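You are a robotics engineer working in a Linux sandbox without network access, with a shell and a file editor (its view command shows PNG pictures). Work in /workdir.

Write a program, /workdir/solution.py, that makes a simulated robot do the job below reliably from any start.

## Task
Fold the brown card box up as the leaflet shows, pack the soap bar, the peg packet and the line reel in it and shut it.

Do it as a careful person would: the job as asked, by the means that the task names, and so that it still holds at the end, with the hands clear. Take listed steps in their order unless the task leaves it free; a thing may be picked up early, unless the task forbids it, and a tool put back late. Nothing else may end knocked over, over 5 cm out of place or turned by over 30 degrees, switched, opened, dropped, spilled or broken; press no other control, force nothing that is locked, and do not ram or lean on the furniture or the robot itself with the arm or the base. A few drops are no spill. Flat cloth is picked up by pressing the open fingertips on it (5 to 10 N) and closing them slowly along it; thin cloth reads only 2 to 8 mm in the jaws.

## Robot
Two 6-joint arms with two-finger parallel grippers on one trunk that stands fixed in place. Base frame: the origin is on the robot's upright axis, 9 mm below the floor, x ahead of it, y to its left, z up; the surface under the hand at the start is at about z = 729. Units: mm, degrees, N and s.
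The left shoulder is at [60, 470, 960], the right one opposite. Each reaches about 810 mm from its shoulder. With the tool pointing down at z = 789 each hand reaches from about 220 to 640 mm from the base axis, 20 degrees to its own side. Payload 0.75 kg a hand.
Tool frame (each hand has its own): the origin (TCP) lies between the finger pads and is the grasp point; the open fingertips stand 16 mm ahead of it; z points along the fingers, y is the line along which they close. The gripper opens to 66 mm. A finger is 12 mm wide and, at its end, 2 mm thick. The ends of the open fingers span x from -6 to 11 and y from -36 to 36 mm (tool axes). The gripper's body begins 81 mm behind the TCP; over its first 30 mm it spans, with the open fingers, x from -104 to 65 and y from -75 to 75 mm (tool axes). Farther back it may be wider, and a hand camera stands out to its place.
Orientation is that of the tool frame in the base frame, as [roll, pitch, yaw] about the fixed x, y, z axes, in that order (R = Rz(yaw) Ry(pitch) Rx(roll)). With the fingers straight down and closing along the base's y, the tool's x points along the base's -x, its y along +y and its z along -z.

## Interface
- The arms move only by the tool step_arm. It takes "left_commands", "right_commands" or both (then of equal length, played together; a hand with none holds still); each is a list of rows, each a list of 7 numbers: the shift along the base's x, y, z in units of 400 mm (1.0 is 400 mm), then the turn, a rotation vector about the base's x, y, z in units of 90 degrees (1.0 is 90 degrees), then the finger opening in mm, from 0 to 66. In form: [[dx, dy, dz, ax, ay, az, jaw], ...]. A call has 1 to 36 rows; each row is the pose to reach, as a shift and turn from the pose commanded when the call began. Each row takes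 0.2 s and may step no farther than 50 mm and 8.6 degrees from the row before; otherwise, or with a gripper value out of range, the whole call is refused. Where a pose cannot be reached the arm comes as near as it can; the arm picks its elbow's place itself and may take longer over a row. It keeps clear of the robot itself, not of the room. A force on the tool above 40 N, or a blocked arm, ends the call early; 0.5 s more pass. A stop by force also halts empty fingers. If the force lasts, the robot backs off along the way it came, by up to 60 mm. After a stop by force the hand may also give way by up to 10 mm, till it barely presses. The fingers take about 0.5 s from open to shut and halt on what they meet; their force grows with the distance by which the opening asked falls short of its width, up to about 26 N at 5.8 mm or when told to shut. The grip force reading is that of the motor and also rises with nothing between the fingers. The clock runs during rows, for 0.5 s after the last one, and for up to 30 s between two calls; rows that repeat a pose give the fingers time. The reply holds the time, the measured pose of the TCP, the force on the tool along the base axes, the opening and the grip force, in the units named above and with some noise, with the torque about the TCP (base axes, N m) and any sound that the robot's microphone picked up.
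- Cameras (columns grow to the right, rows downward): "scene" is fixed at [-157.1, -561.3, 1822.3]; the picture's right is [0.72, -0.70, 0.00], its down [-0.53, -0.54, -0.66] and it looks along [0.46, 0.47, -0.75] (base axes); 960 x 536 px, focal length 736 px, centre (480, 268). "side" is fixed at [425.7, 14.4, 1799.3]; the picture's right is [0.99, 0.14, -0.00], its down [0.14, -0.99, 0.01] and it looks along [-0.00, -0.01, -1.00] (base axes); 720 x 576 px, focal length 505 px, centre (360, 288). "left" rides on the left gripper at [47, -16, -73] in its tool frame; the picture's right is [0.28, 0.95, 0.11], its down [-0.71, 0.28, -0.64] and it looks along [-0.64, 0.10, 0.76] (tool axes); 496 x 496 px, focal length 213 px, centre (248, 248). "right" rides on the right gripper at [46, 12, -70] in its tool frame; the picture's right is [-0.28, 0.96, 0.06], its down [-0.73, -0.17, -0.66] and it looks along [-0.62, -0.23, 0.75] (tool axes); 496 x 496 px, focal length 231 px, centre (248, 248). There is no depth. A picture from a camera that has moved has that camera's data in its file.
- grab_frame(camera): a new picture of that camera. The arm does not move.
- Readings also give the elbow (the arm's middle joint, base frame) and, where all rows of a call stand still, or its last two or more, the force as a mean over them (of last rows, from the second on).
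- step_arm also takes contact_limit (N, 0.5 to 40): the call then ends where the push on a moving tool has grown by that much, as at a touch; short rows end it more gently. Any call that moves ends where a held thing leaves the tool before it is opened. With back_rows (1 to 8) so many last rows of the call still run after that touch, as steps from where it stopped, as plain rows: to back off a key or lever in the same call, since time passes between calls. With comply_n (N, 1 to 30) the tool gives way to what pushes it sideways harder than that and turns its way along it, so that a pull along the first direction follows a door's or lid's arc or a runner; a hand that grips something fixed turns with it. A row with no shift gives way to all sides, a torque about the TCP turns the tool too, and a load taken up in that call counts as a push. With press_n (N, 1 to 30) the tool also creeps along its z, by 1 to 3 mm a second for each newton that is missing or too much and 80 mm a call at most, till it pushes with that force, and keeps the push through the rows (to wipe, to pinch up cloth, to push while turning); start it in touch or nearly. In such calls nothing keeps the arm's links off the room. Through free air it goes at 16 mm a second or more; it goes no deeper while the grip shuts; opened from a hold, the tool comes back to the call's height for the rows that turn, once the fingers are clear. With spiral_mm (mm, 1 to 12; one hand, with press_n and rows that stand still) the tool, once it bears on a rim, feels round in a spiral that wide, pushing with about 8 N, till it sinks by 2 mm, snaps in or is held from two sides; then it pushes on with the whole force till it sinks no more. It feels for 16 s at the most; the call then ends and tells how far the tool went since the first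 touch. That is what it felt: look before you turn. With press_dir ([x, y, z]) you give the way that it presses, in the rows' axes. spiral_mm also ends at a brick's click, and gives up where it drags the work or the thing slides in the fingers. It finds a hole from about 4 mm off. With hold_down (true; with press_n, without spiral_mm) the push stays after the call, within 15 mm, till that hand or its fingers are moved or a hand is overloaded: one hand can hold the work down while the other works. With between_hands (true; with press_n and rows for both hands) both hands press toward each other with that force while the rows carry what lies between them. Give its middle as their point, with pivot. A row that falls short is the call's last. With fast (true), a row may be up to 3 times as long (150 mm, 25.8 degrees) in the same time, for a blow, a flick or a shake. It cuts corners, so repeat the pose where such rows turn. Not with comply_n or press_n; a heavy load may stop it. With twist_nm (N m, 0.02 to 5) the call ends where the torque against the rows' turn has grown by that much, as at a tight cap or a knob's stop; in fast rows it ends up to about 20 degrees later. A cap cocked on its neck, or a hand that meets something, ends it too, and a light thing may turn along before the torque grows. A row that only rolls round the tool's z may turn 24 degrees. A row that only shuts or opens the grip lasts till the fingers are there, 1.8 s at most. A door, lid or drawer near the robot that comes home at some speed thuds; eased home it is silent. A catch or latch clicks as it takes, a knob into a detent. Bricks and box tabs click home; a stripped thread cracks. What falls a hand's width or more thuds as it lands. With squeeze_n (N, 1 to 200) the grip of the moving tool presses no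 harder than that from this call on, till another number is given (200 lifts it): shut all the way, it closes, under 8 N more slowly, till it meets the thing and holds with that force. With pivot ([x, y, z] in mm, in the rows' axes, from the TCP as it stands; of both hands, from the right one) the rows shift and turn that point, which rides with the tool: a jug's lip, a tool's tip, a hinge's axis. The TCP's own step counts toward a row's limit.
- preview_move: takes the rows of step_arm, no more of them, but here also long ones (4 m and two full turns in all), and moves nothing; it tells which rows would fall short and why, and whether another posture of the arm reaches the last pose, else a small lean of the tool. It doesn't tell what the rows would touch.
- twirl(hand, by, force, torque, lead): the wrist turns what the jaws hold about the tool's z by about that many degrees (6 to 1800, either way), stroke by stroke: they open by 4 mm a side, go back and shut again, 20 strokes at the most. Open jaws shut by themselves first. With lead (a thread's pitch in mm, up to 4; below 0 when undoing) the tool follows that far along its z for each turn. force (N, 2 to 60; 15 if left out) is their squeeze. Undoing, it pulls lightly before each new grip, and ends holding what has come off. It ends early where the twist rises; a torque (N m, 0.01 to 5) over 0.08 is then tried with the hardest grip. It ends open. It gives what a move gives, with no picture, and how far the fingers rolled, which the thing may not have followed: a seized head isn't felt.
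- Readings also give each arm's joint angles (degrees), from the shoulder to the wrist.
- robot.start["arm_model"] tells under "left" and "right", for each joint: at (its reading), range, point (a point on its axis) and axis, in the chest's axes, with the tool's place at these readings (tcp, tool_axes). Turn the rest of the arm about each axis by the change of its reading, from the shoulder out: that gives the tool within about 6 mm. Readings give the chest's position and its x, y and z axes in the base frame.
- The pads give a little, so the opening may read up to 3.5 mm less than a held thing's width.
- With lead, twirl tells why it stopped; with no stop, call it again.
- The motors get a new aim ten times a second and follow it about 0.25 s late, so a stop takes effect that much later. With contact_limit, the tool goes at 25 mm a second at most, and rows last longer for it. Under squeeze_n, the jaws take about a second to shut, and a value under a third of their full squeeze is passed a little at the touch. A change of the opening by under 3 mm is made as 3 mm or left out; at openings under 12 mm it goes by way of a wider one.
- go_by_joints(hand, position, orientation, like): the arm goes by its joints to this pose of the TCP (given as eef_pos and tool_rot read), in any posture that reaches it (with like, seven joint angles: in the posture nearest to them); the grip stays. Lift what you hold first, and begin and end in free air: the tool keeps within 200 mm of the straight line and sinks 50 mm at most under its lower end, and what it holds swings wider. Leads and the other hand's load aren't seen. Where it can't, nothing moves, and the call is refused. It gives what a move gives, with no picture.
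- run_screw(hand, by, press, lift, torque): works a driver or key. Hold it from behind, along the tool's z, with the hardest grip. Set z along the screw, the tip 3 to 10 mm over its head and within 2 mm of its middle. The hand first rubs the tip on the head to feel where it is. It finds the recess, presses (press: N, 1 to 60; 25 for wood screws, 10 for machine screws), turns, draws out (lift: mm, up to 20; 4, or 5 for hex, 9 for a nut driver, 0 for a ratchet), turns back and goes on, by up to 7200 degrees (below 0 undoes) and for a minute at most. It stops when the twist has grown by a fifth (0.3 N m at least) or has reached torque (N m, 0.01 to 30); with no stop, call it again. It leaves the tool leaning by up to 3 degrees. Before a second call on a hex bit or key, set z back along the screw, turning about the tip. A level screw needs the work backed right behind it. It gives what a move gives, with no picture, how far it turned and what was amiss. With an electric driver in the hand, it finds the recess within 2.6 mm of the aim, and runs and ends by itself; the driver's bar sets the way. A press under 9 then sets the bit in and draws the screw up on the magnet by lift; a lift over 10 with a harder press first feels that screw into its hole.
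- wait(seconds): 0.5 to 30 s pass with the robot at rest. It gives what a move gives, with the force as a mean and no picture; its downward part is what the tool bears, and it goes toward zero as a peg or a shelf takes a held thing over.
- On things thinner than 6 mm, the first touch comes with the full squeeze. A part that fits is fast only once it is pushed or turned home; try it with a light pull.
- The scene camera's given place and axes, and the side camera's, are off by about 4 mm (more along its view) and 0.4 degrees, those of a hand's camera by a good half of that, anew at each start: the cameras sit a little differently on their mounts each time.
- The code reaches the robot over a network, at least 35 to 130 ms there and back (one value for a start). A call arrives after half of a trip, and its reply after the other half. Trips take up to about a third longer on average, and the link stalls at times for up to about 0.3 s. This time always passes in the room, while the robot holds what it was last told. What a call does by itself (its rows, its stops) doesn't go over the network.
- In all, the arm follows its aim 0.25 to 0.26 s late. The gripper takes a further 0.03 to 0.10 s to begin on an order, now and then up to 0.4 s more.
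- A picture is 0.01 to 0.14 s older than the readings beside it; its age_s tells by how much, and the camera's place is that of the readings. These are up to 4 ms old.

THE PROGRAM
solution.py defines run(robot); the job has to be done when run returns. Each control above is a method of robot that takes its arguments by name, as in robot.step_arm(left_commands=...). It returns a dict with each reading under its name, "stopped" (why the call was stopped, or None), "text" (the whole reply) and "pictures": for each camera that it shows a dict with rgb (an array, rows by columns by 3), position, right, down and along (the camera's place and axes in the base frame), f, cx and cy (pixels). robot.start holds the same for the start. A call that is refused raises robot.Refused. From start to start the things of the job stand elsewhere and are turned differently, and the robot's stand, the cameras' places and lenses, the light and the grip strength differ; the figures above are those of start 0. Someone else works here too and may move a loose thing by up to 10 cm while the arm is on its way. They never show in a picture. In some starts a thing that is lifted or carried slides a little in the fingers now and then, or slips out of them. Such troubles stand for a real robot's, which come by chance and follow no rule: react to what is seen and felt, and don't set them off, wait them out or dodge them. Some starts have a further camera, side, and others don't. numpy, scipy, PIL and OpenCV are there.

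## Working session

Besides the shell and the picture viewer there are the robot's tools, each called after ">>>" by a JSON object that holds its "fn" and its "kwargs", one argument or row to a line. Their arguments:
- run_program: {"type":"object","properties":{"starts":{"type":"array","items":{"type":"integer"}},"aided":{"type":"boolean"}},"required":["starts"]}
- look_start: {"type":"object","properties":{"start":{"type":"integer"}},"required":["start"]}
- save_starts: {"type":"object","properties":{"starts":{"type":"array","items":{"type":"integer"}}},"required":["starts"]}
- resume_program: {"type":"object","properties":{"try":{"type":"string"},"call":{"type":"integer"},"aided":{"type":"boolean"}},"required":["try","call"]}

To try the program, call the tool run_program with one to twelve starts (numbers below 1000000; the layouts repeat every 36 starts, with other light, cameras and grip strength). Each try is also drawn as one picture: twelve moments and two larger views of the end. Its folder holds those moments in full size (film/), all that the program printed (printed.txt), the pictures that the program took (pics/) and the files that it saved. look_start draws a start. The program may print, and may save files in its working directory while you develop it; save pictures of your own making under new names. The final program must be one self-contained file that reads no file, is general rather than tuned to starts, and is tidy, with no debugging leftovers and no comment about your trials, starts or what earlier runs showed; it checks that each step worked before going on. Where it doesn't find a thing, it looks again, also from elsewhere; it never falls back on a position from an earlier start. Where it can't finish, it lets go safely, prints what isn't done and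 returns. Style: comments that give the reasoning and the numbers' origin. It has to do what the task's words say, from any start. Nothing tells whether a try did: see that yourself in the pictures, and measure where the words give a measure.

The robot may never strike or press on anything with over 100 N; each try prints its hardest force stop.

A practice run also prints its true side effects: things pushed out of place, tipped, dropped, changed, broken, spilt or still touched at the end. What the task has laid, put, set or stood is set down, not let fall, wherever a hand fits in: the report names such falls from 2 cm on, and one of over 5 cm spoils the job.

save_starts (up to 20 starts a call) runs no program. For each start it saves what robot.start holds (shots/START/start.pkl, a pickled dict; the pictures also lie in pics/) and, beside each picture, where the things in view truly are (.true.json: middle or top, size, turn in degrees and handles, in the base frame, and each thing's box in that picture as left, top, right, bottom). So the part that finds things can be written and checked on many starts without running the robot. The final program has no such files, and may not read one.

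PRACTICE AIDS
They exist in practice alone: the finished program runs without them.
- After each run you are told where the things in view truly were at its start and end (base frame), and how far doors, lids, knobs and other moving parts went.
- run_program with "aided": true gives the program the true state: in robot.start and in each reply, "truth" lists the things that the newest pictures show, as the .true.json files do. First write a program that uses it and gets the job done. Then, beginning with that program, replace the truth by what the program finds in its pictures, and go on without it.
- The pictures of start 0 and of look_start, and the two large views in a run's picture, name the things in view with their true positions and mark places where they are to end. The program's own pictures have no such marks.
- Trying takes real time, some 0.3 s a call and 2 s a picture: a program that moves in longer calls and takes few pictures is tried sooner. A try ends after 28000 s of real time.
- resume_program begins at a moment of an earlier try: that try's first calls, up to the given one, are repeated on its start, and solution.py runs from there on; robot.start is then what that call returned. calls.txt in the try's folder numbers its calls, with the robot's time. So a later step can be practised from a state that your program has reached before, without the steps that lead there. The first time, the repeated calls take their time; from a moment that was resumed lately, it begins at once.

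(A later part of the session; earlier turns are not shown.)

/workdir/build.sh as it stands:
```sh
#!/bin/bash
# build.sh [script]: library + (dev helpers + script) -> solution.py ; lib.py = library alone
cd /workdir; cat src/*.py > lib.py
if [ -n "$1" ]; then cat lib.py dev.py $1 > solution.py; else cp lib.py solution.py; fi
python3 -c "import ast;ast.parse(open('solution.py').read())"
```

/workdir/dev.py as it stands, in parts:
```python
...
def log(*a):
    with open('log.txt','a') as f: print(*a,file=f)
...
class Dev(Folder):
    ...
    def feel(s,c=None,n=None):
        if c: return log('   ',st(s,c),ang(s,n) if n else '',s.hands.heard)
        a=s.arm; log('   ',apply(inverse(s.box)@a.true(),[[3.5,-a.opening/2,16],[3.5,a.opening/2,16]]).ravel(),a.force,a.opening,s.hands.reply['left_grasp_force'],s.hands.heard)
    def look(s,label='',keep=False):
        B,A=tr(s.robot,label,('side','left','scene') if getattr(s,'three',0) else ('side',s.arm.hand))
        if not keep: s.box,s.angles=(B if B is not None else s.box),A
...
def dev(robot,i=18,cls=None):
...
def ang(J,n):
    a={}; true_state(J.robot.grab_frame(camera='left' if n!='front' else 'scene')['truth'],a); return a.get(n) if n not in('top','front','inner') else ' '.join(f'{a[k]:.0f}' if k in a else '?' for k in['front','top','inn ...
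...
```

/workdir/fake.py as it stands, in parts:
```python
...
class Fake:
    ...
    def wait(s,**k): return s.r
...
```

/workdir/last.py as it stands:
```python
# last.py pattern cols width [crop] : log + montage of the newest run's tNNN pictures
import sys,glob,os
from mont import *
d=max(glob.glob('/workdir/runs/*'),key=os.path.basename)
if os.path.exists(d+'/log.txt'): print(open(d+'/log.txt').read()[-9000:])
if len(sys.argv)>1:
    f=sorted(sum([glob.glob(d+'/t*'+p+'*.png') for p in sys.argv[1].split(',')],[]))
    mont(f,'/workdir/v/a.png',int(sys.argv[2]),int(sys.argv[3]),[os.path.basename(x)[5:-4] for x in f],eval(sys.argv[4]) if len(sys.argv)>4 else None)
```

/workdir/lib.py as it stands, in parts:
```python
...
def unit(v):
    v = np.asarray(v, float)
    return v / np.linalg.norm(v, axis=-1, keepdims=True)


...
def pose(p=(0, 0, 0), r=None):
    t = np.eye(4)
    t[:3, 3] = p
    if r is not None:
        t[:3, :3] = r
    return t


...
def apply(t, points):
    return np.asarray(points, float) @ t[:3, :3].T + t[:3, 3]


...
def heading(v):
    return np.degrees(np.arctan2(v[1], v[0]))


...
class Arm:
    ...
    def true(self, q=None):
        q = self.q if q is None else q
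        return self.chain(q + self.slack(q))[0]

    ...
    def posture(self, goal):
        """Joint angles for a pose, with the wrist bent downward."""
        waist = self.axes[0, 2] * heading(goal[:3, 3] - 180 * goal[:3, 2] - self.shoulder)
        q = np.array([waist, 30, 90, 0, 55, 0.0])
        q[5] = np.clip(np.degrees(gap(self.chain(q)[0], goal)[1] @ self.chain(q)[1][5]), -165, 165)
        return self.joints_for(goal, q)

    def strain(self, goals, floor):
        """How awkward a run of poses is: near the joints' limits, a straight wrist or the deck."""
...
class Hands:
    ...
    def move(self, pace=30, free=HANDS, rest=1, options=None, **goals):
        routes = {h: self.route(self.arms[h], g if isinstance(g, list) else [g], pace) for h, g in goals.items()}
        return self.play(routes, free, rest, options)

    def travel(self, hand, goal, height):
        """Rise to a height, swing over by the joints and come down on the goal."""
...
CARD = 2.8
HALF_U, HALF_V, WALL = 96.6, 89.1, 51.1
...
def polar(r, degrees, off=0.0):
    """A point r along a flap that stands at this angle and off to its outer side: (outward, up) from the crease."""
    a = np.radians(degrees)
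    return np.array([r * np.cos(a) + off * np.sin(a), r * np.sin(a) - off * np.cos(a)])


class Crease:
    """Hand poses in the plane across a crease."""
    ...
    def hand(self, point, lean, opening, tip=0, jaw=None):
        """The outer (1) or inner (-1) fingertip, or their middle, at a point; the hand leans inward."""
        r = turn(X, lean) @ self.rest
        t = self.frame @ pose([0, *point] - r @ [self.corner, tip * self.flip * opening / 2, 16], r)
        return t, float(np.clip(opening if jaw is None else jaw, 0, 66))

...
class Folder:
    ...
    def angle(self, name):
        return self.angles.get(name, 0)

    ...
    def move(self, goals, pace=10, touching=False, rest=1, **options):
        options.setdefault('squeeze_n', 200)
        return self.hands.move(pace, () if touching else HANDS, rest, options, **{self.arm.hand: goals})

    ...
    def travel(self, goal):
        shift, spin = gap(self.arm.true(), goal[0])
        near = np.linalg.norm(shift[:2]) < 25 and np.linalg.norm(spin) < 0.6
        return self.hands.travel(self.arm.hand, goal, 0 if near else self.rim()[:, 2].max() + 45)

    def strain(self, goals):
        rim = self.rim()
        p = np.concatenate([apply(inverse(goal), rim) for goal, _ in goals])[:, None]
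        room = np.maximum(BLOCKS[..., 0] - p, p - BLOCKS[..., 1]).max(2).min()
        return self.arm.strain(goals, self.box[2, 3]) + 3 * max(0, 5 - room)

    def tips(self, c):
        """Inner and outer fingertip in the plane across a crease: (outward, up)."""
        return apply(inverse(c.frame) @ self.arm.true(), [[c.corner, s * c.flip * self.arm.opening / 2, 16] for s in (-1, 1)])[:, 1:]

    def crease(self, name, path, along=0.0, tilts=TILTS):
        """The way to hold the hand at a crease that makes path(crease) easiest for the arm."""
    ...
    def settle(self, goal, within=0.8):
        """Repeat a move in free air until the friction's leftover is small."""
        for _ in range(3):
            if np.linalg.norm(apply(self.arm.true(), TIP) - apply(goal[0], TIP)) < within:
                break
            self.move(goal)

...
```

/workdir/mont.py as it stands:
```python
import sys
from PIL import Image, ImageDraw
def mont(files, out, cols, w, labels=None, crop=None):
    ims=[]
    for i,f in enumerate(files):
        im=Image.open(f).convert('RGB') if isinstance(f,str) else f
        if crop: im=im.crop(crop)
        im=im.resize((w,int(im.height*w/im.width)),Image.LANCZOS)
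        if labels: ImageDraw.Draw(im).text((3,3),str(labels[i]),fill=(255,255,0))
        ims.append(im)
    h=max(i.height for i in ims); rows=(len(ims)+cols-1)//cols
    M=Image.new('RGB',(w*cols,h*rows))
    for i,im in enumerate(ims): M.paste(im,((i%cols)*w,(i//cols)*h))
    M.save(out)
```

```bash
cd /workdir
cat > x/g2.py <<'E'
def main(robot):
    J=dev(robot); H=J.hands; L,R=H.left,H.right
    R.push=0*Z
    H.move(right=[(pose([0,-200,120])@R.true(),0)],left=[(pose(40*Z)@L.true(),0)])
    J.look('begin')
    c=Crease(J.box,J.angles,'front',0,0,-1)
    f0,t0=J.angle('front'),J.angle('top')
    def at(f,t,up=0):
        p=polar(WALL,f)+polar(6.8,f+t)+[0,1.6+up]
        return hand(apply(c.frame,[0,*p]),-Z,sg*J.box[:3,0]),0
    best=[]
    for sg in (1,-1): best.append((J.strain([at(f0,t0)]),sg))
    sg=min(best)[1]
    J.travel(at(f0,t0,10)); J.settle(at(f0,t0,3),.5); J.feel()
    J.move(at(f0,t0),2,True); L.push=-4*Z; J.move([at(f0,t0)]*2,2,True); J.feel(); log(ang(J,'front'))
    J.move([at(f,t0) for f in np.linspace(f0,90,4)],2,True); J.feel(); J.look('up',keep=True)
    for F,t in ((8,45),(12,60),(15,75),(18,90),(22,90)):
        L.push=-F*Z; J.move([at(90,t)]*3,2,True); J.feel(); log(ang(J,'front'))
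    robot.wait(seconds=8)
    J.look('pressed',keep=True)
    L.push=0*Z; J.move(at(90,90,40)); J.look('free')
E
./build.sh x/g2.py
```

```text
(no output)
```

>>> {"fn": "resume_program", "kwargs": {
  "try": "065_start18",
  "call": 436,
  "aided": true
}}

```text
start 18: the program ran to its end; ended at 815 s after 29 calls; force stops 3, the hardest at 40 N; side effects: gift box front is still touched; gift box inner is still touched; gift box lid is still touched; gift box flap is still touched; picture: runs/066_start18/film.png
truly, at the start (base frame, mm): brown card box middle [392.0, 46.0, 720.0], turned -4.0 degrees; soap bar middle [319.0, -212.0, 734.0], turned 91.0 degrees; brown card box inside top [392.0, 48.0, 721.0], turned -4.0 degrees; peg packet middle [422.0, -238.0, 734.0], turned -42.0 degrees; line reel middle [489.0, -291.0, 734.0], turned 123.0 degrees; small white tray middle [406.0, -248.0, 725.0], turned -103.0 degrees; brown card box inner wall middle [381.0, -126.0, 720.0], turned to -0.0 degrees (shut 90.0, open 0.0); brown card box left side middle [270.0, 54.0, 720.0], turned to 0.0 degrees (shut 90.0, open 0.0); brown card box wall top middle [382.0, -97.0, 720.0], turned to -0.0 degrees (shut 90.0, open 0.0); brown card box back wall middle [399.0, 161.0, 720.0], turned to -0.0 degrees (shut 90.0, open 0.0); brown card box left back ear middle [278.0, 168.0, 720.0], turned to 0.0 degrees (shut 90.0, open 0.0); brown card box front wall middle [384.0, -69.0, 720.0], turned to -0.0 degrees (shut 90.0, open 0.0); brown card box left front ear middle [263.0, -61.0, 720.0], turned to -0.0 degrees (shut 90.0, open 0.0); brown card box right side middle [514.0, 38.0, 720.0], turned to 0.0 degrees (shut 90.0, open 0.0); brown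 card box right front ear middle [506.0, -77.0, 720.0], turned to -0.0 degrees (shut 90.0, open 0.0); brown card box right back ear middle [521.0, 152.0, 720.0], turned to 0.0 degrees (shut 90.0, open 0.0)
truly, at the end (base frame, mm): brown card box middle [293.0, 152.0, 916.0], turned 92.0 degrees; soap bar middle [319.0, -212.0, 734.0], turned 91.0 degrees; brown card box inside top [292.0, 151.0, 917.0], turned 92.0 degrees; peg packet middle [422.0, -238.0, 734.0], turned -42.0 degrees; line reel middle [489.0, -291.0, 734.0], turned 123.0 degrees; brown card box inner wall middle [375.0, 137.0, 944.0], turned to 119.7 degrees (shut 90.0, open 0.0); brown card box front wall middle [381.0, 139.0, 942.0], turned to 90.5 degrees (shut 90.0, open 0.0); brown card box wall top middle [377.0, 124.0, 964.0], turned to 59.8 degrees (shut 90.0, open 0.0); brown card box left front ear middle [381.0, 81.0, 906.0], turned to 90.0 degrees (shut 90.0, open 0.0); brown card box right side middle [289.0, 220.0, 990.0], turned to 87.9 degrees (shut 90.0, open 0.0); brown card box left side middle [296.0, 56.0, 885.0], turned to 87.9 degrees (shut 90.0, open 0.0); brown card box right back ear middle [199.0, 195.0, 971.0], turned to 78.9 degrees (shut 90.0, open 0.0); brown card box back wall middle [199.0, 164.0, 891.0], turned to -76.3 degrees (shut 90.0, open 0.0); brown card box left back ear middle [203.0, 77.0, 897.0], turned to 77.6 degrees (shut 90.0, open 0.0); brown card box lid middle [186.0, 221.0, 799.0], turned to -6.8 degrees (shut 90.0, open 0.0); brown card box right lid wing middle [182.0, 318.0, 856.0], turned to 0.1 degrees (shut 90.0, open 0.0)
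truly, parts that move: brown card box inner wall turns from 90 (shut) to 0 (open) degrees: -0 at the start, -0 to 122.5 on the way, 119.7 at the end; brown card box left side turns from 90 (shut) to 0 (open) degrees: 0 at the start, 0 to 87.9 on the way, 87.9 at the end; brown card box wall top turns from 90 (shut) to 0 (open) degrees: -0 at the start, -0 to 59.9 on the way, 59.8 at the end; brown card box back wall turns from 90 (shut) to 0 (open) degrees: -0 at the start, -76.5 to 1.2 on the way, -76.3 at the end; brown card box left back ear turns from 90 (shut) to 0 (open) degrees: 0 at the start, 0 to 77.6 on the way, 77.6 at the end; brown card box front wall turns from 90 (shut) to 0 (open) degrees: -0 at the start, -0 to 90.6 on the way, 90.5 at the end; brown card box left front ear turns from 90 (shut) to 0 (open) degrees: -0 at the start, -0 to 90 on the way, 90 at the end; brown card box right side turns from 90 (shut) to 0 (open) degrees: 0 at the start, 0 to 87.9 on the way, 87.9 at the end
```

```bash
cd /workdir && python3 last.py side,left,right 4 400 | cut -c1-190 | grep -v "# crease"; cat $(ls -d runs/* | tail -1)/printed.txt | cut -c1-300
```

```text
resumed 781_77_23_166 [781.8  77.4  23.4 165.9]
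437 begin [375.7 193.4 827.1] yaw 1.5 tilt 14 front=90.3 top=43.3 inner=122.3 back=-2.1 lid=-0.8 s-=87.4 e-+=77.6 s+=87.4 e++=78.9
    [  5.5 -83.1  60.4  -4.4 -83.1  60.5] [ 6.7 -5.4 -3.4] 9.9 27.3 
    [  3.7 -83.4  53.6  -5.8 -83.4  53.7] [ 1.5 -0.   2.5] 9.5 26.5 
90 60 120 88 88 90 ?
    [  2.4 -82.   53.   -7.1 -82.   53.2] [-4.9  7.6 -1.7] 9.5 26.1 
447 up [292.2 150.8 880.7] yaw 85.4 tilt 34 front=90.5 top=59.9 inner=119.6 back=-68.3 lid=-10.3 s-=87.9 e--=90.0 e-+=77.6 s+=87.9 e++=78.9
    [  2.7 -80.9  50.7  -6.5 -81.   50.9] [ 1.2 -0.7  2.7] 9.2 25.5 
90 60 120 88 88 90 ?
    [  2.8 -76.4  46.   -6.  -76.4  46.1] [ 1.8 -1.6  3.2] 8.8 23.6 
90 60 120 88 88 90 ?
    [  2.2 -74.1  40.6  -6.3 -74.1  40.9] [1.  0.2 2.7] 8.5 23.0 
90 60 120 88 88 90 ?
    [ -1.  -72.9  34.2  -9.5 -73.   34.5] [-0.2  1.3  1.6] 8.5 22.9 
90 60 120 88 88 90 ?
    [ -1.5 -71.   31.8 -10.  -71.1  32.2] [ 1.8 -1.1  3. ] 8.5 22.8 
90 60 120 88 88 90 ?
459 pressed [286.2 150.  860.9] yaw 88.5 tilt 36 front=90.5 top=59.9 inner=119.6 back=-76.5 lid=-9.2 s-=87.9 e--=90.0 e-+=77.6 s+=87.9 e++=78.9
462 free [293.2 151.6 916. ] yaw 92.4 tilt 33 front=90.5 top=59.8 inner=119.7 back=-76.3 lid=-6.8 s-=87.9 e--=90.0 e-+=77.6 s+=87.9 e++=78.9
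```

```bash
cd /workdir
sed -i 's/    H.move(right=.*/    H.move(right=[(pose([0,-200,120])@R.true(),0)],left=[(L.true(),66)]); J.move([(pose(40*Z)@L.true(),66)])/' x/g2.py; ./build.sh x/g2.py
```

```text
(no output)
```

>>> {"fn": "resume_program", "kwargs": {
  "try": "065_start18",
  "call": 436,
  "aided": true
}}

```text
start 18: the program ran to its end; ended at 818 s after 30 calls; force stops 0; side effects: none; picture: runs/067_start18/film.png
truly, at the start (base frame, mm): brown card box middle [392.0, 46.0, 720.0], turned -4.0 degrees; soap bar middle [319.0, -212.0, 734.0], turned 91.0 degrees; brown card box inside top [392.0, 48.0, 721.0], turned -4.0 degrees; peg packet middle [422.0, -238.0, 734.0], turned -42.0 degrees; line reel middle [489.0, -291.0, 734.0], turned 123.0 degrees; small white tray middle [406.0, -248.0, 725.0], turned -103.0 degrees; brown card box inner wall middle [381.0, -126.0, 720.0], turned to -0.0 degrees (shut 90.0, open 0.0); brown card box left side middle [270.0, 54.0, 720.0], turned to 0.0 degrees (shut 90.0, open 0.0); brown card box wall top middle [382.0, -97.0, 720.0], turned to -0.0 degrees (shut 90.0, open 0.0); brown card box back wall middle [399.0, 161.0, 720.0], turned to -0.0 degrees (shut 90.0, open 0.0); brown card box left back ear middle [278.0, 168.0, 720.0], turned to 0.0 degrees (shut 90.0, open 0.0); brown card box front wall middle [384.0, -69.0, 720.0], turned to -0.0 degrees (shut 90.0, open 0.0); brown card box left front ear middle [263.0, -61.0, 720.0], turned to -0.0 degrees (shut 90.0, open 0.0); brown card box right side middle [514.0, 38.0, 720.0], turned to 0.0 degrees (shut 90.0, open 0.0); brown card box right front ear middle [506.0, -77.0, 720.0], turned to -0.0 degrees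 (shut 90.0, open 0.0); brown card box right back ear middle [521.0, 152.0, 720.0], turned to 0.0 degrees (shut 90.0, open 0.0)
truly, at the end (base frame, mm): brown card box middle [377.0, 189.0, 720.0], turned 1.0 degrees; soap bar middle [319.0, -212.0, 734.0], turned 91.0 degrees; brown card box inside top [377.0, 191.0, 721.0], turned 1.0 degrees; peg packet middle [422.0, -238.0, 734.0], turned -42.0 degrees; line reel middle [489.0, -291.0, 734.0], turned 123.0 degrees; brown card box inner wall middle [377.0, 118.0, 772.0], turned to 79.6 degrees (shut 90.0, open 0.0); brown card box wall top middle [378.0, 92.0, 773.0], turned to 31.3 degrees (shut 90.0, open 0.0); brown card box front wall middle [378.0, 96.0, 745.0], turned to 80.1 degrees (shut 90.0, open 0.0); brown card box right front ear middle [448.0, 103.0, 748.0], turned to 87.9 degrees (shut 90.0, open 0.0); brown card box left front ear middle [308.0, 102.0, 748.0], turned to 88.0 degrees (shut 90.0, open 0.0); brown card box right side middle [476.0, 190.0, 745.0], turned to 83.5 degrees (shut 90.0, open 0.0); brown card box left side middle [278.0, 188.0, 745.0], turned to 84.1 degrees (shut 90.0, open 0.0); brown card box right back ear middle [447.0, 281.0, 748.0], turned to 78.9 degrees (shut 90.0, open 0.0); brown card box left back ear middle [304.0, 280.0, 748.0], turned to 77.5 degrees (shut 90.0, open 0.0); brown card box back wall middle [375.0, 304.0, 720.0], turned to -0.0 degrees (shut 90.0, open 0.0); brown card box lid middle [374.0, 413.0, 720.0], turned to 0.0 degrees (shut 90.0, open 0.0)
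truly, parts that move: brown card box inner wall turns from 90 (shut) to 0 (open) degrees: -0 at the start, -0 to 112.3 on the way, 79.6 at the end; brown card box left side turns from 90 (shut) to 0 (open) degrees: 0 at the start, 0 to 87.3 on the way, 84.1 at the end; brown card box wall top turns from 90 (shut) to 0 (open) degrees: -0 at the start, -0 to 43.8 on the way, 31.3 at the end; brown card box back wall turns from 90 (shut) to 0 (open) degrees: -0 at the start, -0 to 1.2 on the way, -0 at the end; brown card box left back ear turns from 90 (shut) to 0 (open) degrees: 0 at the start, 0 to 77.6 on the way, 77.5 at the end; brown card box front wall turns from 90 (shut) to 0 (open) degrees: -0 at the start, -0 to 90.6 on the way, 80.1 at the end; brown card box left front ear turns from 90 (shut) to 0 (open) degrees: -0 at the start, -0 to 92 on the way, 88 at the end; brown card box right side turns from 90 (shut) to 0 (open) degrees: 0 at the start, 0 to 87.3 on the way, 83.5 at the end
```

```bash
cd /workdir && python3 last.py side,left,right 4 400 | cut -c1-190 | grep -v "# crease"; cat $(ls -d runs/* | tail -1)/printed.txt | cut -c1-300
```

```text
resumed 781_77_23_166 [781.8  77.4  23.4 165.9]
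438 begin [376.7 188.7 719.9] yaw 0.6 tilt 0 front=70.5 top=31.7 inner=84.5 s-=87.0 e-+=77.6 s+=87.0 e++=78.9
    [  -0.2 -102.8   59.8   -0.2 -102.8   59.8] [-7.6  8.9  2.5] 0.0 25.8 
    [   1.8 -104.9   55.6    1.8 -104.9   55.6] [ 0.8 -0.3  3.3] 0.0 26.0 
70 32 84 87 87 87 ?
    [  1.7 -86.4  57.1   1.7 -86.4  57.1] [ 6.8 -9.7  3.3] 0.0 25.5 
448 up [376.6 188.8 719.9] yaw 0.7 tilt 0 front=88.7 top=35.4 inner=82.7 s-=85.0 e--=89.5 e-+=77.6 s+=83.0 e+-=90.7 e++=78.9
    [  1.9 -84.5  57.1   1.9 -84.5  57.1] [ 7.3 -9.4  7. ] 0.0 25.5 
91 35 83 85 83 ? 93
    [  1.9 -84.4  57.    1.9 -84.4  57. ] [ 4.1 -6.8 10.3] 0.0 25.4 
91 36 83 85 83 ? 93
    [  2.1 -84.3  56.9   2.1 -84.3  56.9] [ 3.5 -6.3 20.9] 0.0 25.8 
90 37 81 85 83 ? 93
    [  2.1 -84.4  56.6   2.1 -84.4  56.6] [ 3.3 -5.7 25.4] 0.0 25.8 
90 42 80 85 84 ? 93
    [  2.1 -84.3  56.6   2.1 -84.3  56.6] [-0.4 -1.9 24.3] 0.0 25.4 
90 43 80 85 84 ? 93
460 pressed [376.8 188.7 719.8] yaw 0.7 tilt 0 front=89.9 top=43.8 inner=79.6 s-=84.9 e--=89.5? e-+=77.5 s+=84.2 e+-=92.6 e++=78.9
463 free [376.7 189.  719.7] yaw 0.7 tilt 0 front=80.1 top=31.3 inner=79.6 s-=84.1 e--=89.5? e-+=77.5 s+=83.5 e+-=87.9 e++=78.9
```

```bash
cd /workdir
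cat > x/g3.py <<'E'
def main(robot):
    J=dev(robot); H=J.hands; L,R=H.left,H.right
    J.look('begin')
    if J.fake:
        J.box=pose([377,189,720]); J.look=lambda *a,**k:0; J.angles={'front':70,'top':32,'inner':84,('side',1):87,('side',-1):87,**{('ear',s,e):80 for s in (1,-1) for e in (1,-1)}}
    c=Crease(J.box,J.angles,'front',0,0,-1)
    f0,t0=J.angle('front'),J.angle('top'); s0=f0+t0+J.angle('inner')
    def at(f,t,slope,lean,up=0,d=64,way=-1,r=38):
        apex=polar(WALL,f)+polar(6.8,f+t)
        b=np.array([-way*40,*(apex+[0,1.6+up])])
        a=apex+polar(r,slope,CARD/2)+[0,up]
        x=Y
        for _ in range(3):
            cross=a-4.8*x[1:]-b[1:]
            y=np.r_[way*np.sqrt(d*d-cross@cross),cross]/d
            x0=unit(Y-y*y[1]); z0=np.cross(x0,y); z0*=-np.sign(z0[2])
            k=np.sin(np.radians(lean))/x0[1]
            z=z0*np.sqrt(1-k*k)+k*x0; x=x0*np.sqrt(1-k*k)-k*z0
        R_=np.array([x,np.cross(z,x),z]).T
        return c.frame@pose(b+y*d/2-R_@[3.7,0,16],R_),d
    keys=np.array([(f0,t0,s0-4,0),(80,32,203,0),(86,34,222,0),(89,42,245,5),(90,58,270,14)])
    path=[[np.interp(i/4,range(5),k) for k in keys.T] for i in range(17)]
    log(J.strain([at(*p) for p in path]),L.posture(at(*path[0])[0])[0],L.posture(at(*path[-1])[0])[0])
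    J.travel(at(*path[0],10)); J.settle(at(*path[0],3),.5); J.feel()
    J.move(at(*path[0]),2,True); L.push=-6*Z; J.move([at(*path[0])]*2,2,True); J.feel(); log(ang(J,'front'))
    for k in range(8):
        J.move([at(*p) for p in path[1+2*k:3+2*k]],10,True); J.feel(); log(ang(J,'front'))
    J.look('swung',keep=True)
    for F,t in ((12,70),(16,85),(20,90)):
        L.push=-F*Z; J.move([at(90,t,270,14)]*3,2,True); J.feel(); log(ang(J,'front'))
    robot.wait(seconds=5)
    J.look('pressed',keep=True)
    L.push=0*Z; J.move([at(90,90,250,14,5),at(90,90,230,14,60)]); J.look('free')
E
./build.sh x/g3.py;python3 fake.py 18 | tail -5; cut -c1-200 /tmp/fk/log.txt | head -12
```

```text
18 ok 0 0
0 begin [391.9  46.  720. ] yaw -3.8 tilt 0 
114.30000000000001 [  50.    37.    88.2    1.1   55.7 -174.3] [ 35.5  53.9  70.1  32.7  81.5 121. ]
FAILED the left arm does not reach [359. 107. 802.]
```

```bash
cd /workdir && sed -i 's/        apex=polar(WALL,f)+polar(6.8,f+t)/        apex=polar(WALL,f)+polar(6.8,f+t); r=np.interp(slope,[185,240],[20,38])/' x/g3.py; ./build.sh x/g3.py;python3 fake.py 18 | tail -5; cut -c1-200 /tmp/fk/log.txt | head -4
```

```text
18 ok 16 24
0 begin [391.9  46.  720. ] yaw -3.8 tilt 0 
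0 [ 50.3  38.3  85.7   0.3  56.4 159.9] [ 35.5  53.9  70.1  32.7  81.5 121. ]
    [  19.1  -80.5   58.4  -40.1 -105.    59.3] [ 1.1 -0.5  0. ] 64.0 0.1 
    [  16.7  -77.7   48.7  -42.4 -102.2   49.8] [ 1.1 -0.5  0. ] 64.0 0.1 
```

>>> {"fn": "resume_program", "kwargs": {
  "try": "067_start18",
  "call": 438,
  "aided": true
}}

```text
start 18: the program ran to its end; ended at 821 s after 39 calls; force stops 0; side effects: none; picture: runs/068_start18/film.png
truly, at the start (base frame, mm): brown card box middle [392.0, 46.0, 720.0], turned -4.0 degrees; soap bar middle [319.0, -212.0, 734.0], turned 91.0 degrees; brown card box inside top [392.0, 48.0, 721.0], turned -4.0 degrees; peg packet middle [422.0, -238.0, 734.0], turned -42.0 degrees; line reel middle [489.0, -291.0, 734.0], turned 123.0 degrees; small white tray middle [406.0, -248.0, 725.0], turned -103.0 degrees; brown card box inner wall middle [381.0, -126.0, 720.0], turned to -0.0 degrees (shut 90.0, open 0.0); brown card box left side middle [270.0, 54.0, 720.0], turned to 0.0 degrees (shut 90.0, open 0.0); brown card box wall top middle [382.0, -97.0, 720.0], turned to -0.0 degrees (shut 90.0, open 0.0); brown card box back wall middle [399.0, 161.0, 720.0], turned to -0.0 degrees (shut 90.0, open 0.0); brown card box left back ear middle [278.0, 168.0, 720.0], turned to 0.0 degrees (shut 90.0, open 0.0); brown card box front wall middle [384.0, -69.0, 720.0], turned to -0.0 degrees (shut 90.0, open 0.0); brown card box left front ear middle [263.0, -61.0, 720.0], turned to -0.0 degrees (shut 90.0, open 0.0); brown card box right side middle [514.0, 38.0, 720.0], turned to 0.0 degrees (shut 90.0, open 0.0); brown card box right front ear middle [506.0, -77.0, 720.0], turned to -0.0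 degrees (shut 90.0, open 0.0); brown card box right back ear middle [521.0, 152.0, 720.0], turned to 0.0 degrees (shut 90.0, open 0.0)
truly, at the end (base frame, mm): brown card box middle [381.0, 162.0, 720.0], turned -4.0 degrees; soap bar middle [319.0, -212.0, 734.0], turned 91.0 degrees; brown card box inside top [381.0, 164.0, 721.0], turned -4.0 degrees; peg packet middle [422.0, -238.0, 734.0], turned -42.0 degrees; line reel middle [489.0, -291.0, 734.0], turned 123.0 degrees; brown card box inner wall middle [375.0, 86.0, 772.0], turned to 82.7 degrees (shut 90.0, open 0.0); brown card box wall top middle [373.0, 60.0, 772.0], turned to 31.3 degrees (shut 90.0, open 0.0); brown card box front wall middle [374.0, 66.0, 744.0], turned to 73.9 degrees (shut 90.0, open 0.0); brown card box left front ear middle [305.0, 81.0, 747.0], turned to 87.4 degrees (shut 90.0, open 0.0); brown card box left side middle [283.0, 170.0, 745.0], turned to 85.6 degrees (shut 90.0, open 0.0); brown card box right side middle [479.0, 155.0, 745.0], turned to 85.6 degrees (shut 90.0, open 0.0); brown card box left back ear middle [317.0, 259.0, 747.0], turned to 77.5 degrees (shut 90.0, open 0.0); brown card box right back ear middle [458.0, 248.0, 747.0], turned to 78.9 degrees (shut 90.0, open 0.0); brown card box back wall middle [390.0, 277.0, 720.0], turned to -0.0 degrees (shut 90.0, open 0.0); brown card box lid middle [398.0, 386.0, 720.0], turned to 0.0 degrees (shut 90.0, open 0.0); brown card box left lid wing middle [286.0, 398.0, 720.0], turned to 0.0 degrees (shut 90.0, open 0.0)
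truly, parts that move: brown card box inner wall turns from 90 (shut) to 0 (open) degrees: -0 at the start, -0 to 112.3 on the way, 82.7 at the end; brown card box left side turns from 90 (shut) to 0 (open) degrees: 0 at the start, 0 to 88.5 on the way, 85.6 at the end; brown card box wall top turns from 90 (shut) to 0 (open) degrees: -0 at the start, -0 to 42.2 on the way, 31.3 at the end; brown card box back wall turns from 90 (shut) to 0 (open) degrees: -0 at the start, -0 to 1.2 on the way, -0 at the end; brown card box left back ear turns from 90 (shut) to 0 (open) degrees: 0 at the start, 0 to 77.6 on the way, 77.5 at the end; brown card box front wall turns from 90 (shut) to 0 (open) degrees: -0 at the start, -0 to 88.8 on the way, 73.9 at the end; brown card box left front ear turns from 90 (shut) to 0 (open) degrees: -0 at the start, -0 to 96.3 on the way, 87.4 at the end; brown card box right side turns from 90 (shut) to 0 (open) degrees: 0 at the start, 0 to 88.6 on the way, 85.6 at the end
```

```bash
cd /workdir && python3 last.py side,left,right 4 400 | cut -c1-190 | grep -v "# crease"; cat $(ls -d runs/* | tail -1)/printed.txt | cut -c1-300
```

```text
resumed 786_77_23_175 [785.9  77.3  23.5 175.3]
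438 begin [376.7 188.7 719.9] yaw 0.6 tilt 0 front=70.5 top=31.7 inner=84.5 s-=87.0 e-+=77.6 s+=87.0 e++=78.9
0.3059865275800462 [ 50.2  38.4  85.4   0.5  56.6 160.3] [ 35.5  53.8  70.3  33.   81.2 121.3]
    [  20.7  -78.6   59.2  -40.1 -104.1   60.1] [ 1.5 -0.6  3.4] 66.0 0.1 
    [  20.4  -79.5   54.3  -40.3 -105.2   55.3] [ 2.5 -2.8  7.9] 66.0 0.0 
69 32 84 87 87 87 ?
    [ 19.4 -70.7  51.9 -40.3 -98.4  56.7] [-5.   6.7  7.5] 66.0 0.1 
77 32 85 88 89 96 ?
    [ 17.7 -62.4  46.9 -40.3 -92.4  56.7] [-6.7  7.1  6.6] 66.0 0.0 
83 35 88 86 87 89 ?
    [ 16.  -59.   41.3 -40.2 -90.1  56.7] [-6.8  6.4  7.9] 66.0 0.1 
86 37 94 86 86 89 ?
    [ 14.1 -56.4  35.1 -40.2 -87.1  56.7] [-6.9  5.8  7.7] 66.0 0.4 
89 39 98 86 85 ? ?
    [ 11.4 -55.6  28.  -40.1 -84.8  57.1] [-9.1  8.1  9. ] 66.0 1.0 
89 40 104 85 85 ? ?
    [ 10.6 -58.3  21.5 -39.4 -82.4  57.2] [-8.9  9.2  9.9] 66.0 0.7 
89 42 106 86 86 ? ?
    [ 10.9 -65.1  11.4 -39.8 -80.8  50.5] [-2.2  1.3  3.1] 66.0 0.1 
87 35 99 86 86 ? ?
    [ 10.4 -72.1   8.1 -40.6 -79.6  49.3] [ 0.8 -1.2  3. ] 66.0 0.0 
86 34 94 86 86 89 ?
463 swung [380.8 162.7 719.7] yaw -4.3 tilt 0 front=85.6 top=34.4 inner=94.4 s-=85.9 e--=89.0 e-+=77.5 s+=85.9 e++=78.9
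    [ 10.3 -70.6   3.8 -40.3 -77.9  44.8] [-0.3 -0.5  5.3] 65.6 0.0 
82 32 88 86 86 88 ?
    [ 10.5 -70.6   3.4 -40.  -77.6  44.2] [ 0.4 -0.5 14.6] 65.3 0.0 
82 32 88 86 86 89 ?
    [ 10.7 -70.7   3.1 -39.9 -77.7  43.9] [-4.2  2.9 18.2] 65.3 0.1 
82 32 88 86 86 89 ?
471 pressed [381.1 162.3 719.8] yaw -4.3 tilt 0 front=82.0 top=32.1 inner=88.3 s-=85.9 e--=88.6 e-+=77.5 s+=85.8 e++=78.9
474 free [380.9 162.3 719.6] yaw -4.3 tilt 0 front=73.9 top=31.3 inner=82.7 s-=85.6 e--=87.4 e-+=77.5 s+=85.6 e++=78.9
```

```bash
cd /workdir
for r in 063 064; do echo == $r; cut -c1-150 runs/${r}_start18/log.txt | grep -v "# crease" | tail -n 16; done
```

```text
== 063
    in -9.5,56.4 out 7.1,39.0 (79.7) F [ 5.6 -8.2 -5.3] o 24.1 g 0.2 48 85 3 82 81 80 79 
    in -23.1,54.4 out -3.7,40.0 (95.3) F [ 5.7 -8.1 -3.8] o 24.1 g 0.2 50 94 4 81 81 80 80 
    in -30.9,54.0 out -10.6,41.2 (104.4) F [ 6.2 -8.  -2.9] o 24.1 g 0.6 50 95 4 81 81 80 80 
    in -36.4,54.7 out -15.1,43.4 (109.2) F [ 4.4 -8.1  1.7] o 24.1 g 0.4 53 95 4 81 81 84 85 
    in -42.7,54.8 out -20.7,45.1 (114.6) F [ 2.9 -7.6  4.3] o 24.1 g 0.5 58 96 4 81 81 91 92 
    in -42.2,52.1 out -19.5,44.0 (113.9) F [ 1.6 -7.2  7.9] o 24.1 g 0.4 56 102 4 86 86 93 94 
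    in -42.3,49.2 out -19.1,42.8 (114.0) F [-0.2 -7.6 12.7] o 24.1 g 0.5 51 108 4 90 89 91 92 
    in -40.5,48.2 out -16.8,43.5 (111.1) F [-3.1 -7.5 19.9] o 24.1 g 0.1 48 110 4 91 90 88 89 
    in -39.4,41.5 out -16.0,39.5 (112.0) F [ 1.7 -6.  11.6] o 23.5 g 0.1 31 116 5 90 90 86 86 
    in -43.0,18.5 out -19.2,18.6 (135.8) F [ 3.2 -3.1  5.4] o 23.8 g 0.0 0 136 7 85 82 84 84 
    in -26.0,14.8 out -26.0,14.8 (150.3) F [-6.3  4.   2.8] o 0.0 g 25.8 17 93 5 84 82 79 79 
    in -26.0,10.7 out -26.0,10.7 (157.7) F [ 1.4 -0.6  3.8] o 0.0 g 25.7 17 93 5 84 82 79 79 
    in -27.5,6.0 out -27.5,6.0 (167.8) F [ 6.4 -4.  -2.9] o 0.0 g 25.5 16 99 5 84 82 79 79 
    in -27.2,4.4 out -27.2,4.4 (170.7) F [ 7.5 -4.  -4.9] o 0.0 g 26.0 15 106 5 84 82 79 79 
369 tucked [394.7 433.3 719.8] yaw -7.7 tilt 0 front=15.3 top=105.8 inner=5.2 s-=84.0 e--=78.8 e-+=77.6 s+=81.6 e+-=78.7 e++=79.0
372 free [395.8 443.2 719.8] yaw -7.5 tilt 0 front=18.4 top=92.8 inner=5.0 s-=84.0 e--=78.7 e-+=77.6 s+=81.6 e+-=78.6 e++=79.0
== 064
334 shifted [347.2 190.4 719.8] yaw 4.6 tilt 0 front=48.8 top=75.8 inner=2.9 s-=81.7 e--=80.0 e-+=77.7 s+=81.7 e+-=80.0 e++=79.0
    in -17.5,65.8 out 33.4,23.8 (35.5) F [-5.8 -8.9  3.4] o 66.0 g 0.0 49 76 3 82 82 80 80 
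    in -28.7,70.7 out 22.0,28.5 (52.4) F [ -6.1 -10.9   4.3] o 66.0 g 0.1 54 76 3 81 81 81 81 
    in -32.4,73.1 out 18.4,30.9 (59.3) F [ -5.9 -11.7   3.4] o 66.0 g 0.1 60 76 3 80 80 82 82 
    in -39.1,74.6 out 11.7,32.5 (70.2) F [ -7.6 -15.3   3.6] o 66.0 g 0.0 72 76 3 80 79 86 86 
    in -44.7,75.4 out 6.3,33.4 (79.4) F [ -7.7 -16.    4.5] o 66.0 g 0.0 81 74 3 80 79 98 99 
    in -42.1,67.3 out 2.8,36.1 (85.5) F [ -7.7 -14.6   4.1] o 54.7 g 0.8 87 71 4 81 80 106 106 
    in -37.3,62.2 out 1.8,39.7 (87.4) F [ -7.7 -14.4   4.8] o 45.2 g 0.4 90 72 4 82 82 109 110 
    in -31.9,57.7 out -0.4,43.0 (90.5) F [ -8.1 -16.7   8.2] o 34.7 g 2.5 92 73 6 84 84 ? 113 
    in -31.1,56.5 out -1.2,43.6 (91.6) F [-10.2 -22.2  14. ] o 32.6 g 8.2 92 73 9 84 84 ? 114 
    in -31.2,55.6 out -1.4,43.7 (91.9) F [-12.2 -23.4  17.5] o 32.0 g 18.8 92 73 12 85 85 ? 114 
    in -29.9,54.7 out -3.2,44.6 (94.1) F [ -3.9 -11.3  22.3] o 28.6 g 12.5 92 76 9 86 86 ? 114 
    in -30.6,54.1 out -2.6,43.7 (93.4) F [ 0.4  0.2 -1. ] o 29.9 g 4.0 90 83 6 88 88 ? 112 
    in -20.5,52.3 out -20.5,52.3 (111.4) F [ 1.1  0.4 26.8] o 0.0 g 26.1 85 97 2 90 91 ? 98 
368 tucked [348.8 211.4 719.7] yaw 6.4 tilt 0 front=84.6 top=97.0 inner=2.3 s-=90.2 e--=80.0? e-+=77.5 s+=90.6 e+-=96.8 e++=78.8
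371 free [345.  216.4 719.8] yaw 6.0 tilt 0 front=43.0 top=93.3 inner=5.0 s-=84.0 e--=80.0? e-+=77.5 s+=81.7 e+-=78.8 e++=78.8
```

```bash
cd /workdir && for r in 020 040 049 050; do echo == $r; cut -c1-150 runs/${r}_start18/log.txt | grep -v "# crease" | tail -n 9; done; sed -n '/^def main/,$p' runs/050_start18/solution.py;  sed -n '/^def main/,$p' runs/049_start18/solution.py
```

```text
== 020
[-67.2  19.5  26.8] [-12.1  10.9   9. ] [0.24, 0.36, -0.06] 0.6 
p145 [445.5  92.8 720. ] yaw -4.6 tilt 0 s-=139.0 e--=-8.9 e-+=-8.9
rel145 [445.6  92.7 720.1] yaw -4.6 tilt 0 s-=76.8 e--=-0.8 e-+=-0.8
[-63.5  18.7  21.3] [-15.8  12.9  17. ] [0.46, 0.71, -0.09] 0.7 
p160 [447.4  91.9 719.9] yaw -4.8 tilt 0 s-=147.3 e--=-28.6 e-+=-28.5
rel160 [447.4  91.8 719.8] yaw -4.8 tilt 0 s-=83.3 e--=-13.6 e-+=-13.6
[-58.5  18.5  13.1] [-16.3  13.9  21.8] [0.52, 0.91, -0.06] 0.1 
p175 [451.   90.2 719.8] yaw -5.2 tilt 0 s-=160.4 e--=-76.1 e-+=-76.1
rel175 [450.9  90.3 719.9] yaw -5.2 tilt 0 s-=90.8 e--=-38.2 e-+=-38.2
== 040
126 shifted [415.2 330.  720. ] yaw -0.0 tilt 0 s-=69.7 s+=68.8
  # e++ (-1, 0) 0.0
131 over [415.7 326.9 719.9] yaw 0.7 tilt 0 s-=69.7 s+=73.9 e++=141.9
134 ear [416.6 327.9 720.1] yaw -0.0 tilt 0 s-=69.7 w-=1.2 s+=69.3 e++=76.2
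  # e-+ (-1, 30) 3.0
139 over [416.3 325.7 720.3] yaw -0.2 tilt 0 front=0.8 s-=77.1 w-=1.2 e-+=145.6 s+=69.1 e++=76.2
142 ear [417.7 327.  720. ] yaw -0.6 tilt 0 front=0.7 s-=70.7 w-=1.2 e-+=77.2 s+=69.1 e++=76.1
  # e+- (1, 0) 6.489052356266981
FAILED the left arm does not reach [542. 214. 794.]
== 049
  # e-+ (-1, 30) 3.0
228 over [416.2 322.  719.8] yaw 9.0 tilt 0 s-=79.4 e--=-8.6 e-+=149.9 s+=72.6 e+-=-1.1? e++=74.2
231 ear [417.5 321.2 719.9] yaw 9.3 tilt 0 s-=76.5 e--=-8.6 e-+=80.5 s+=72.6 e+-=-1.1? e++=74.2
  # e+- (1, 0) 6.060953443592624
237 over [431.8 346.  720.6] yaw -1.6 tilt 0 s-=76.5 e--=-8.6 e-+=80.3 s+=73.8 e+-=136.3 e++=74.2
240 ear [430.4 343.4 719.9] yaw -1.8 tilt 0 s-=76.5 e--=-8.6 e-+=80.3 s+=71.2 e+-=71.7 e++=74.2
  # e-- (1, 30) 3.0
246 over [429.3 344.7 719.9] yaw -2.1 tilt 0 s-=78.5 e--=149.7 e-+=80.3 s+=71.2 e+-=71.7 e++=74.2
249 ear [429.5 344.6 719.9] yaw -2.3 tilt 0 s-=76.1 e--=80.4 e-+=80.3 s+=71.2 e+-=71.7 e++=74.2
== 050
    in -18.7,3.7 out -8.7,11.8 (126.3) F [ 8.2  0.6 16. ] o 12.9 g 3.0 133.9 
173 laid [397.5 349.  720. ] yaw -10.5 tilt 0 s-=82.7 e--=-8.6 e-+=-8.6 s+=77.6
  # [ 48. 143.  32.  31.]
    in -45.0,2.9 out -18.8,19.4 (134.1) F [ 6.8  0.8 16.2] o 30.9 g 4.1 136.5 
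186 laid [393.6 349.3 720. ] yaw -10.6 tilt 0 s-=82.7 e--=-8.6 e-+=-8.6 s+=81.3 e+-=-0.9 e++=-0.9
  # [ 50. 143.  30.  33.]
    in -47.7,2.9 out -18.3,20.0 (132.4) F [ 6.9  0.6 14.8] o 34.0 g 1.9 135.4 
196 laid [389.7 349.7 720. ] yaw -10.9 tilt 0 s-=82.7 e--=-8.6 e-+=-8.6 s+=81.3 e+-=-1.3 e++=-1.3
199 later [389.7 349.7 720. ] yaw -10.9 tilt 0 s-=82.7 e--=-8.6 e-+=-8.6 s+=81.3 e+-=-1.3 e++=-1.3
def main(robot):
    J=dev(robot); J.look('begin')
    for h in (5,25,30): J.lay(('side',1),WALL,143,hold=h)
    J.robot.wait(seconds=30); J.look('later')
def main(robot):
    J=dev(robot); J.look('begin')
    if J.fake:
        J.box=pose([408,340,720]); J.look=lambda l,keep=False:J.angles.update({n:{'free':47}.get(l,85) for n in (('side',1),('side',-1),'inner','front')}); J.look('free')
    for s in (-1,1): J.fold(('side',s),WALL,162,83)
    J.shift(1,pose([408,335,J.box[2,3]]))
    for e in (1,-1):
        for s in (1,-1): J.ear(s,e)
```

```bash
cd /workdir && cat > x/g4.py <<'E'
def press(J,name,width,most,lean=30,d=13):
    a0=J.angle(name)
    at=lambda c,a,up=0:c.hand(polar(width+up,a,CARD/2)+polar(d,lean+23-90),lean,0)
    c=J.crease(name,lambda c:[at(c,a) for a in (a0,120,most)])
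    J.travel(at(c,a0-3,10)); J.move(at(c,a0-1),4,True); J.arm.push=-5*Z
    for a in (95,105,115,125,135): J.move([at(c,a)],5,True,0); J.feel(c,name)
    for f in (8,12,16,20):
        J.arm.push=-f*Z; J.move([at(c,most)]*2,5,True); J.feel(c,name)
        if heading(J.tips(c)[0])>most-4: break
    J.robot.wait(seconds=8); J.feel(c,name); J.look('over',keep=True)
    J.arm.push=0*Z; J.move([at(c,a) for a in (135,120,105,90,80)]+[at(c,78,25)]); J.look('free')
def main(robot):
    J=dev(robot); J.look('begin')
    for s in (-1,1): press(J,('side',s),WALL,150)
E
./build.sh x/g4.py; grep -n "196\|197" runs/050_start18/calls.txt | head -4 | cut -c1-100
```

```text
134:134 196.3 s step_arm
135:135 196.3 s grab_frame
136:136 196.6 s grab_frame
196:196 344.6 s step_arm
```

>>> {"fn": "resume_program", "kwargs": {
  "try": "050_start18",
  "call": 196,
  "aided": true
}}

```text
start 18: the program ran to its end; ended at 401 s after 54 calls; force stops 2, the hardest at 49 N; side effects: gift box left side is still touched; picture: runs/069_start18/film.png
truly, at the start (base frame, mm): brown card box middle [392.0, 46.0, 720.0], turned -4.0 degrees; soap bar middle [319.0, -212.0, 734.0], turned 91.0 degrees; brown card box inside top [392.0, 48.0, 721.0], turned -4.0 degrees; peg packet middle [422.0, -238.0, 734.0], turned -42.0 degrees; line reel middle [489.0, -291.0, 734.0], turned 123.0 degrees; small white tray middle [406.0, -248.0, 725.0], turned -103.0 degrees; brown card box inner wall middle [381.0, -126.0, 720.0], turned to -0.0 degrees (shut 90.0, open 0.0); brown card box left side middle [270.0, 54.0, 720.0], turned to 0.0 degrees (shut 90.0, open 0.0); brown card box wall top middle [382.0, -97.0, 720.0], turned to -0.0 degrees (shut 90.0, open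 0.0); brown card box back wall middle [399.0, 161.0, 720.0], turned to -0.0 degrees (shut 90.0, open 0.0); brown card box left back ear middle [278.0, 168.0, 720.0], turned to 0.0 degrees (shut 90.0, open 0.0); brown card box front wall middle [384.0, -69.0, 720.0], turned to -0.0 degrees (shut 90.0, open 0.0); brown card box left front ear middle [263.0, -61.0, 720.0], turned to -0.0 degrees (shut 90.0, open 0.0); brown card box right side middle [514.0, 38.0, 720.0], turned to 0.0 degrees (shut 90.0, open 0.0); brown card box right front ear middle [506.0, -77.0, 720.0], turned to -0.0 degrees (shut 90.0, open 0.0); brown card box right back ear middle [521.0, 152.0, 720.0], turned to 0.0 degrees (shut 90.0, open 0.0)
truly, at the end (base frame, mm): brown card box middle [558.0, 334.0, 745.0], turned -3.0 degrees; soap bar middle [319.0, -212.0, 734.0], turned 91.0 degrees; brown card box inside top [558.0, 335.0, 747.0], turned -3.0 degrees; peg packet middle [422.0, -238.0, 734.0], turned -42.0 degrees; line reel middle [489.0, -291.0, 734.0], turned 123.0 degrees; brown card box left side middle [465.0, 338.0, 773.0], turned to 96.2 degrees (shut 90.0, open 0.0); brown card box left front ear middle [446.0, 227.0, 773.0], turned to -29.6 degrees (shut 90.0, open 0.0); brown card box left back ear middle [456.0, 449.0, 776.0], turned to -29.8 degrees (shut 90.0, open 0.0); brown card box front wall middle [553.0, 219.0, 744.0], turned to 1.0 degrees (shut 90.0, open 0.0); brown card box back wall middle [563.0, 448.0, 748.0], turned to 3.1 degrees (shut 90.0, open 0.0); brown card box wall top middle [552.0, 190.0, 745.0], turned to 1.3 degrees (shut 90.0, open 0.0); brown card box inner wall middle [550.0, 162.0, 746.0], turned to 1.3 degrees (shut 90.0, open 0.0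); brown card box right side middle [659.0, 329.0, 768.0], turned to 80.8 degrees (shut 90.0, open 0.0); brown card box right front ear middle [655.0, 214.0, 767.0], turned to -1.2 degrees (shut 90.0, open 0.0); brown card box right back ear middle [665.0, 443.0, 769.0], turned to -1.3 degrees (shut 90.0, open 0.0); brown card box left lid wing middle [457.0, 565.0, 762.0], turned to 0.0 degrees (shut 90.0, open 0.0)
truly, parts that move: brown card box inner wall turns from 90 (shut) to 0 (open) degrees: -0 at the start, -0.1 to 1.9 on the way, 1.3 at the end; brown card box left side turns from 90 (shut) to 0 (open) degrees: 0 at the start, 0 to 156.5 on the way, 96.2 at the end; brown card box wall top turns from 90 (shut) to 0 (open) degrees: -0 at the start, -0.1 to 3.6 on the way, 1.3 at the end; brown card box back wall turns from 90 (shut) to 0 (open) degrees: -0 at the start, -0 to 3.7 on the way, 3.1 at the end; brown card box left back ear turns from 90 (shut) to 0 (open) degrees: 0 at the start, -59.3 to 0.1 on the way, -29.8 at the end; brown card box front wall turns from 90 (shut) to 0 (open) degrees: -0 at the start, -0.1 to 2.2 on the way, 1 at the end; brown card box left front ear turns from 90 (shut) to 0 (open) degrees: -0 at the start, -59 to 0.1 on the way, -29.6 at the end; brown card box right side turns from 90 (shut) to 0 (open) degrees: 0 at the start, 0 to 136.5 on the way, 80.8 at the end
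```

```bash
cd /workdir && python3 last.py side,left,right 4 400 | cut -c1-190 ; cat $(ls -d runs/* | tail -1)/printed.txt | cut -c1-300
```

```text
resumed 345_98_65_152 [344.6  98.3  65.  151.7]
196 begin [389.7 349.7 720. ] yaw -10.9 tilt 0 s-=82.7 e--=-8.6 e-+=-8.6 s+=81.3 e+-=-1.3 e++=-1.3
  # crease s- 0.2 (0, -1)
    in 7.7,42.6 out 7.7,42.6 (79.8) F [-6.9  2.1 10. ] o 0.0 g 25.3 96.7 
    in -0.4,41.0 out -0.4,41.0 (90.5) F [-6.4  3.5  7.6] o 0.0 g 25.8 106.1 
    in -10.0,37.8 out -10.0,37.8 (104.8) F [-6.2  3.3  6.6] o 0.0 g 25.5 117.6 
    in -17.1,33.3 out -17.1,33.3 (117.2) F [-7.6  2.3  5.6] o 0.0 g 25.7 126.9 
    in -23.4,27.9 out -23.4,27.9 (130.0) F [-7.3  3.1  5.4] o 0.0 g 25.7 136.7 
    in -28.6,21.1 out -28.6,21.1 (143.5) F [-13.6   4.3  23.5] o 0.0 g 27.6 146.1 
    in -29.2,20.4 out -29.2,20.4 (145.1) F [-10.4   3.2  23.8] o 0.0 g 27.1 147.9 
    in -29.7,19.6 out -29.7,19.6 (146.6) F [-9.1  2.6 25.3] o 0.0 g 27.6 149.3 
    in -29.7,19.6 out -29.7,19.6 (146.6) F [-9.1  2.6 25.3] o 0.0 g 27.6 156.4 
218 over [390.1 349.3 719.9] yaw -10.9 tilt 0 s-=156.5 e--=-59.0 e-+=-59.3 s+=81.3 e+-=-1.3 e++=-1.3
221 free [333.4 359.4 744.7] yaw -11.3 tilt 12 back=1.1 s-=133.5 e--=-29.6 e-+=-29.8 s+=81.0 e+-=-1.3 e++=-1.3
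  # crease s+ 4.7 (18, 1)
    in 5.6,34.7 out 5.6,34.7 (80.9) F [ 8.5 -4.4 -2.5] o 0.0 g 28.0 80.8 
    in -3.8,32.7 out -3.8,32.7 (96.6) F [ 7.7 -4.6 -5.4] o 0.0 g 27.7 80.8 
    in -11.4,30.9 out -11.4,30.9 (110.3) F [ 7.9 -4.8 -3.6] o 0.0 g 27.4 80.8 
    in -18.5,28.8 out -18.5,28.8 (122.7) F [ 8.2 -3.9 -1.9] o 0.0 g 27.2 80.8 
    in -25.6,24.5 out -25.6,24.5 (136.2) F [ 6.2 -3.7 -0.1] o 0.0 g 27.1 80.8 
    in -27.2,24.0 out -27.2,24.0 (138.5) F [ 9.4 -2.7 18.1] o 0.0 g 27.8 80.8 
    in -27.8,24.0 out -27.8,24.0 (139.2) F [ 8.3 -2.1 20.5] o 0.0 g 28.2 80.8 
    in -27.9,23.9 out -27.9,23.9 (139.4) F [ 8.  -2.3 24.9] o 0.0 g 27.9 80.8 
    in -27.9,23.8 out -27.9,23.8 (139.6) F [ 7.8 -0.6 27.4] o 0.0 g 27.5 80.8 
    in -27.9,23.8 out -27.9,23.8 (139.6) F [ 7.8 -0.6 27.4] o 0.0 g 27.5 80.8 
245 over [498.7 341.7 727.7] yaw -3.7 tilt 5 front=1.2 top=1.3 inner=1.3 back=3.6 s-=100.1 e--=-29.6 e-+=-29.8 s+=80.8 e+-=-1.2 e++=-1.3
248 free [558.1 333.8 745.2] yaw -2.6 tilt 1 front=1.0 top=1.3 inner=1.3 back=3.1 s-=96.2 e--=-29.6 e-+=-29.8 s+=80.8 e+-=-1.2 e++=-1.3
```

```bash
cd /workdir && python3 -c "
from mont import *
import glob
f=sorted(glob.glob('runs/069_start18/t00[3-6]*'))
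mont(f,'v/a.png',4,400,[x[-18:] for x in f],None)"; cat runs/069_start18/printed.txt | cut -c1-200
```

```text
(no output)
```

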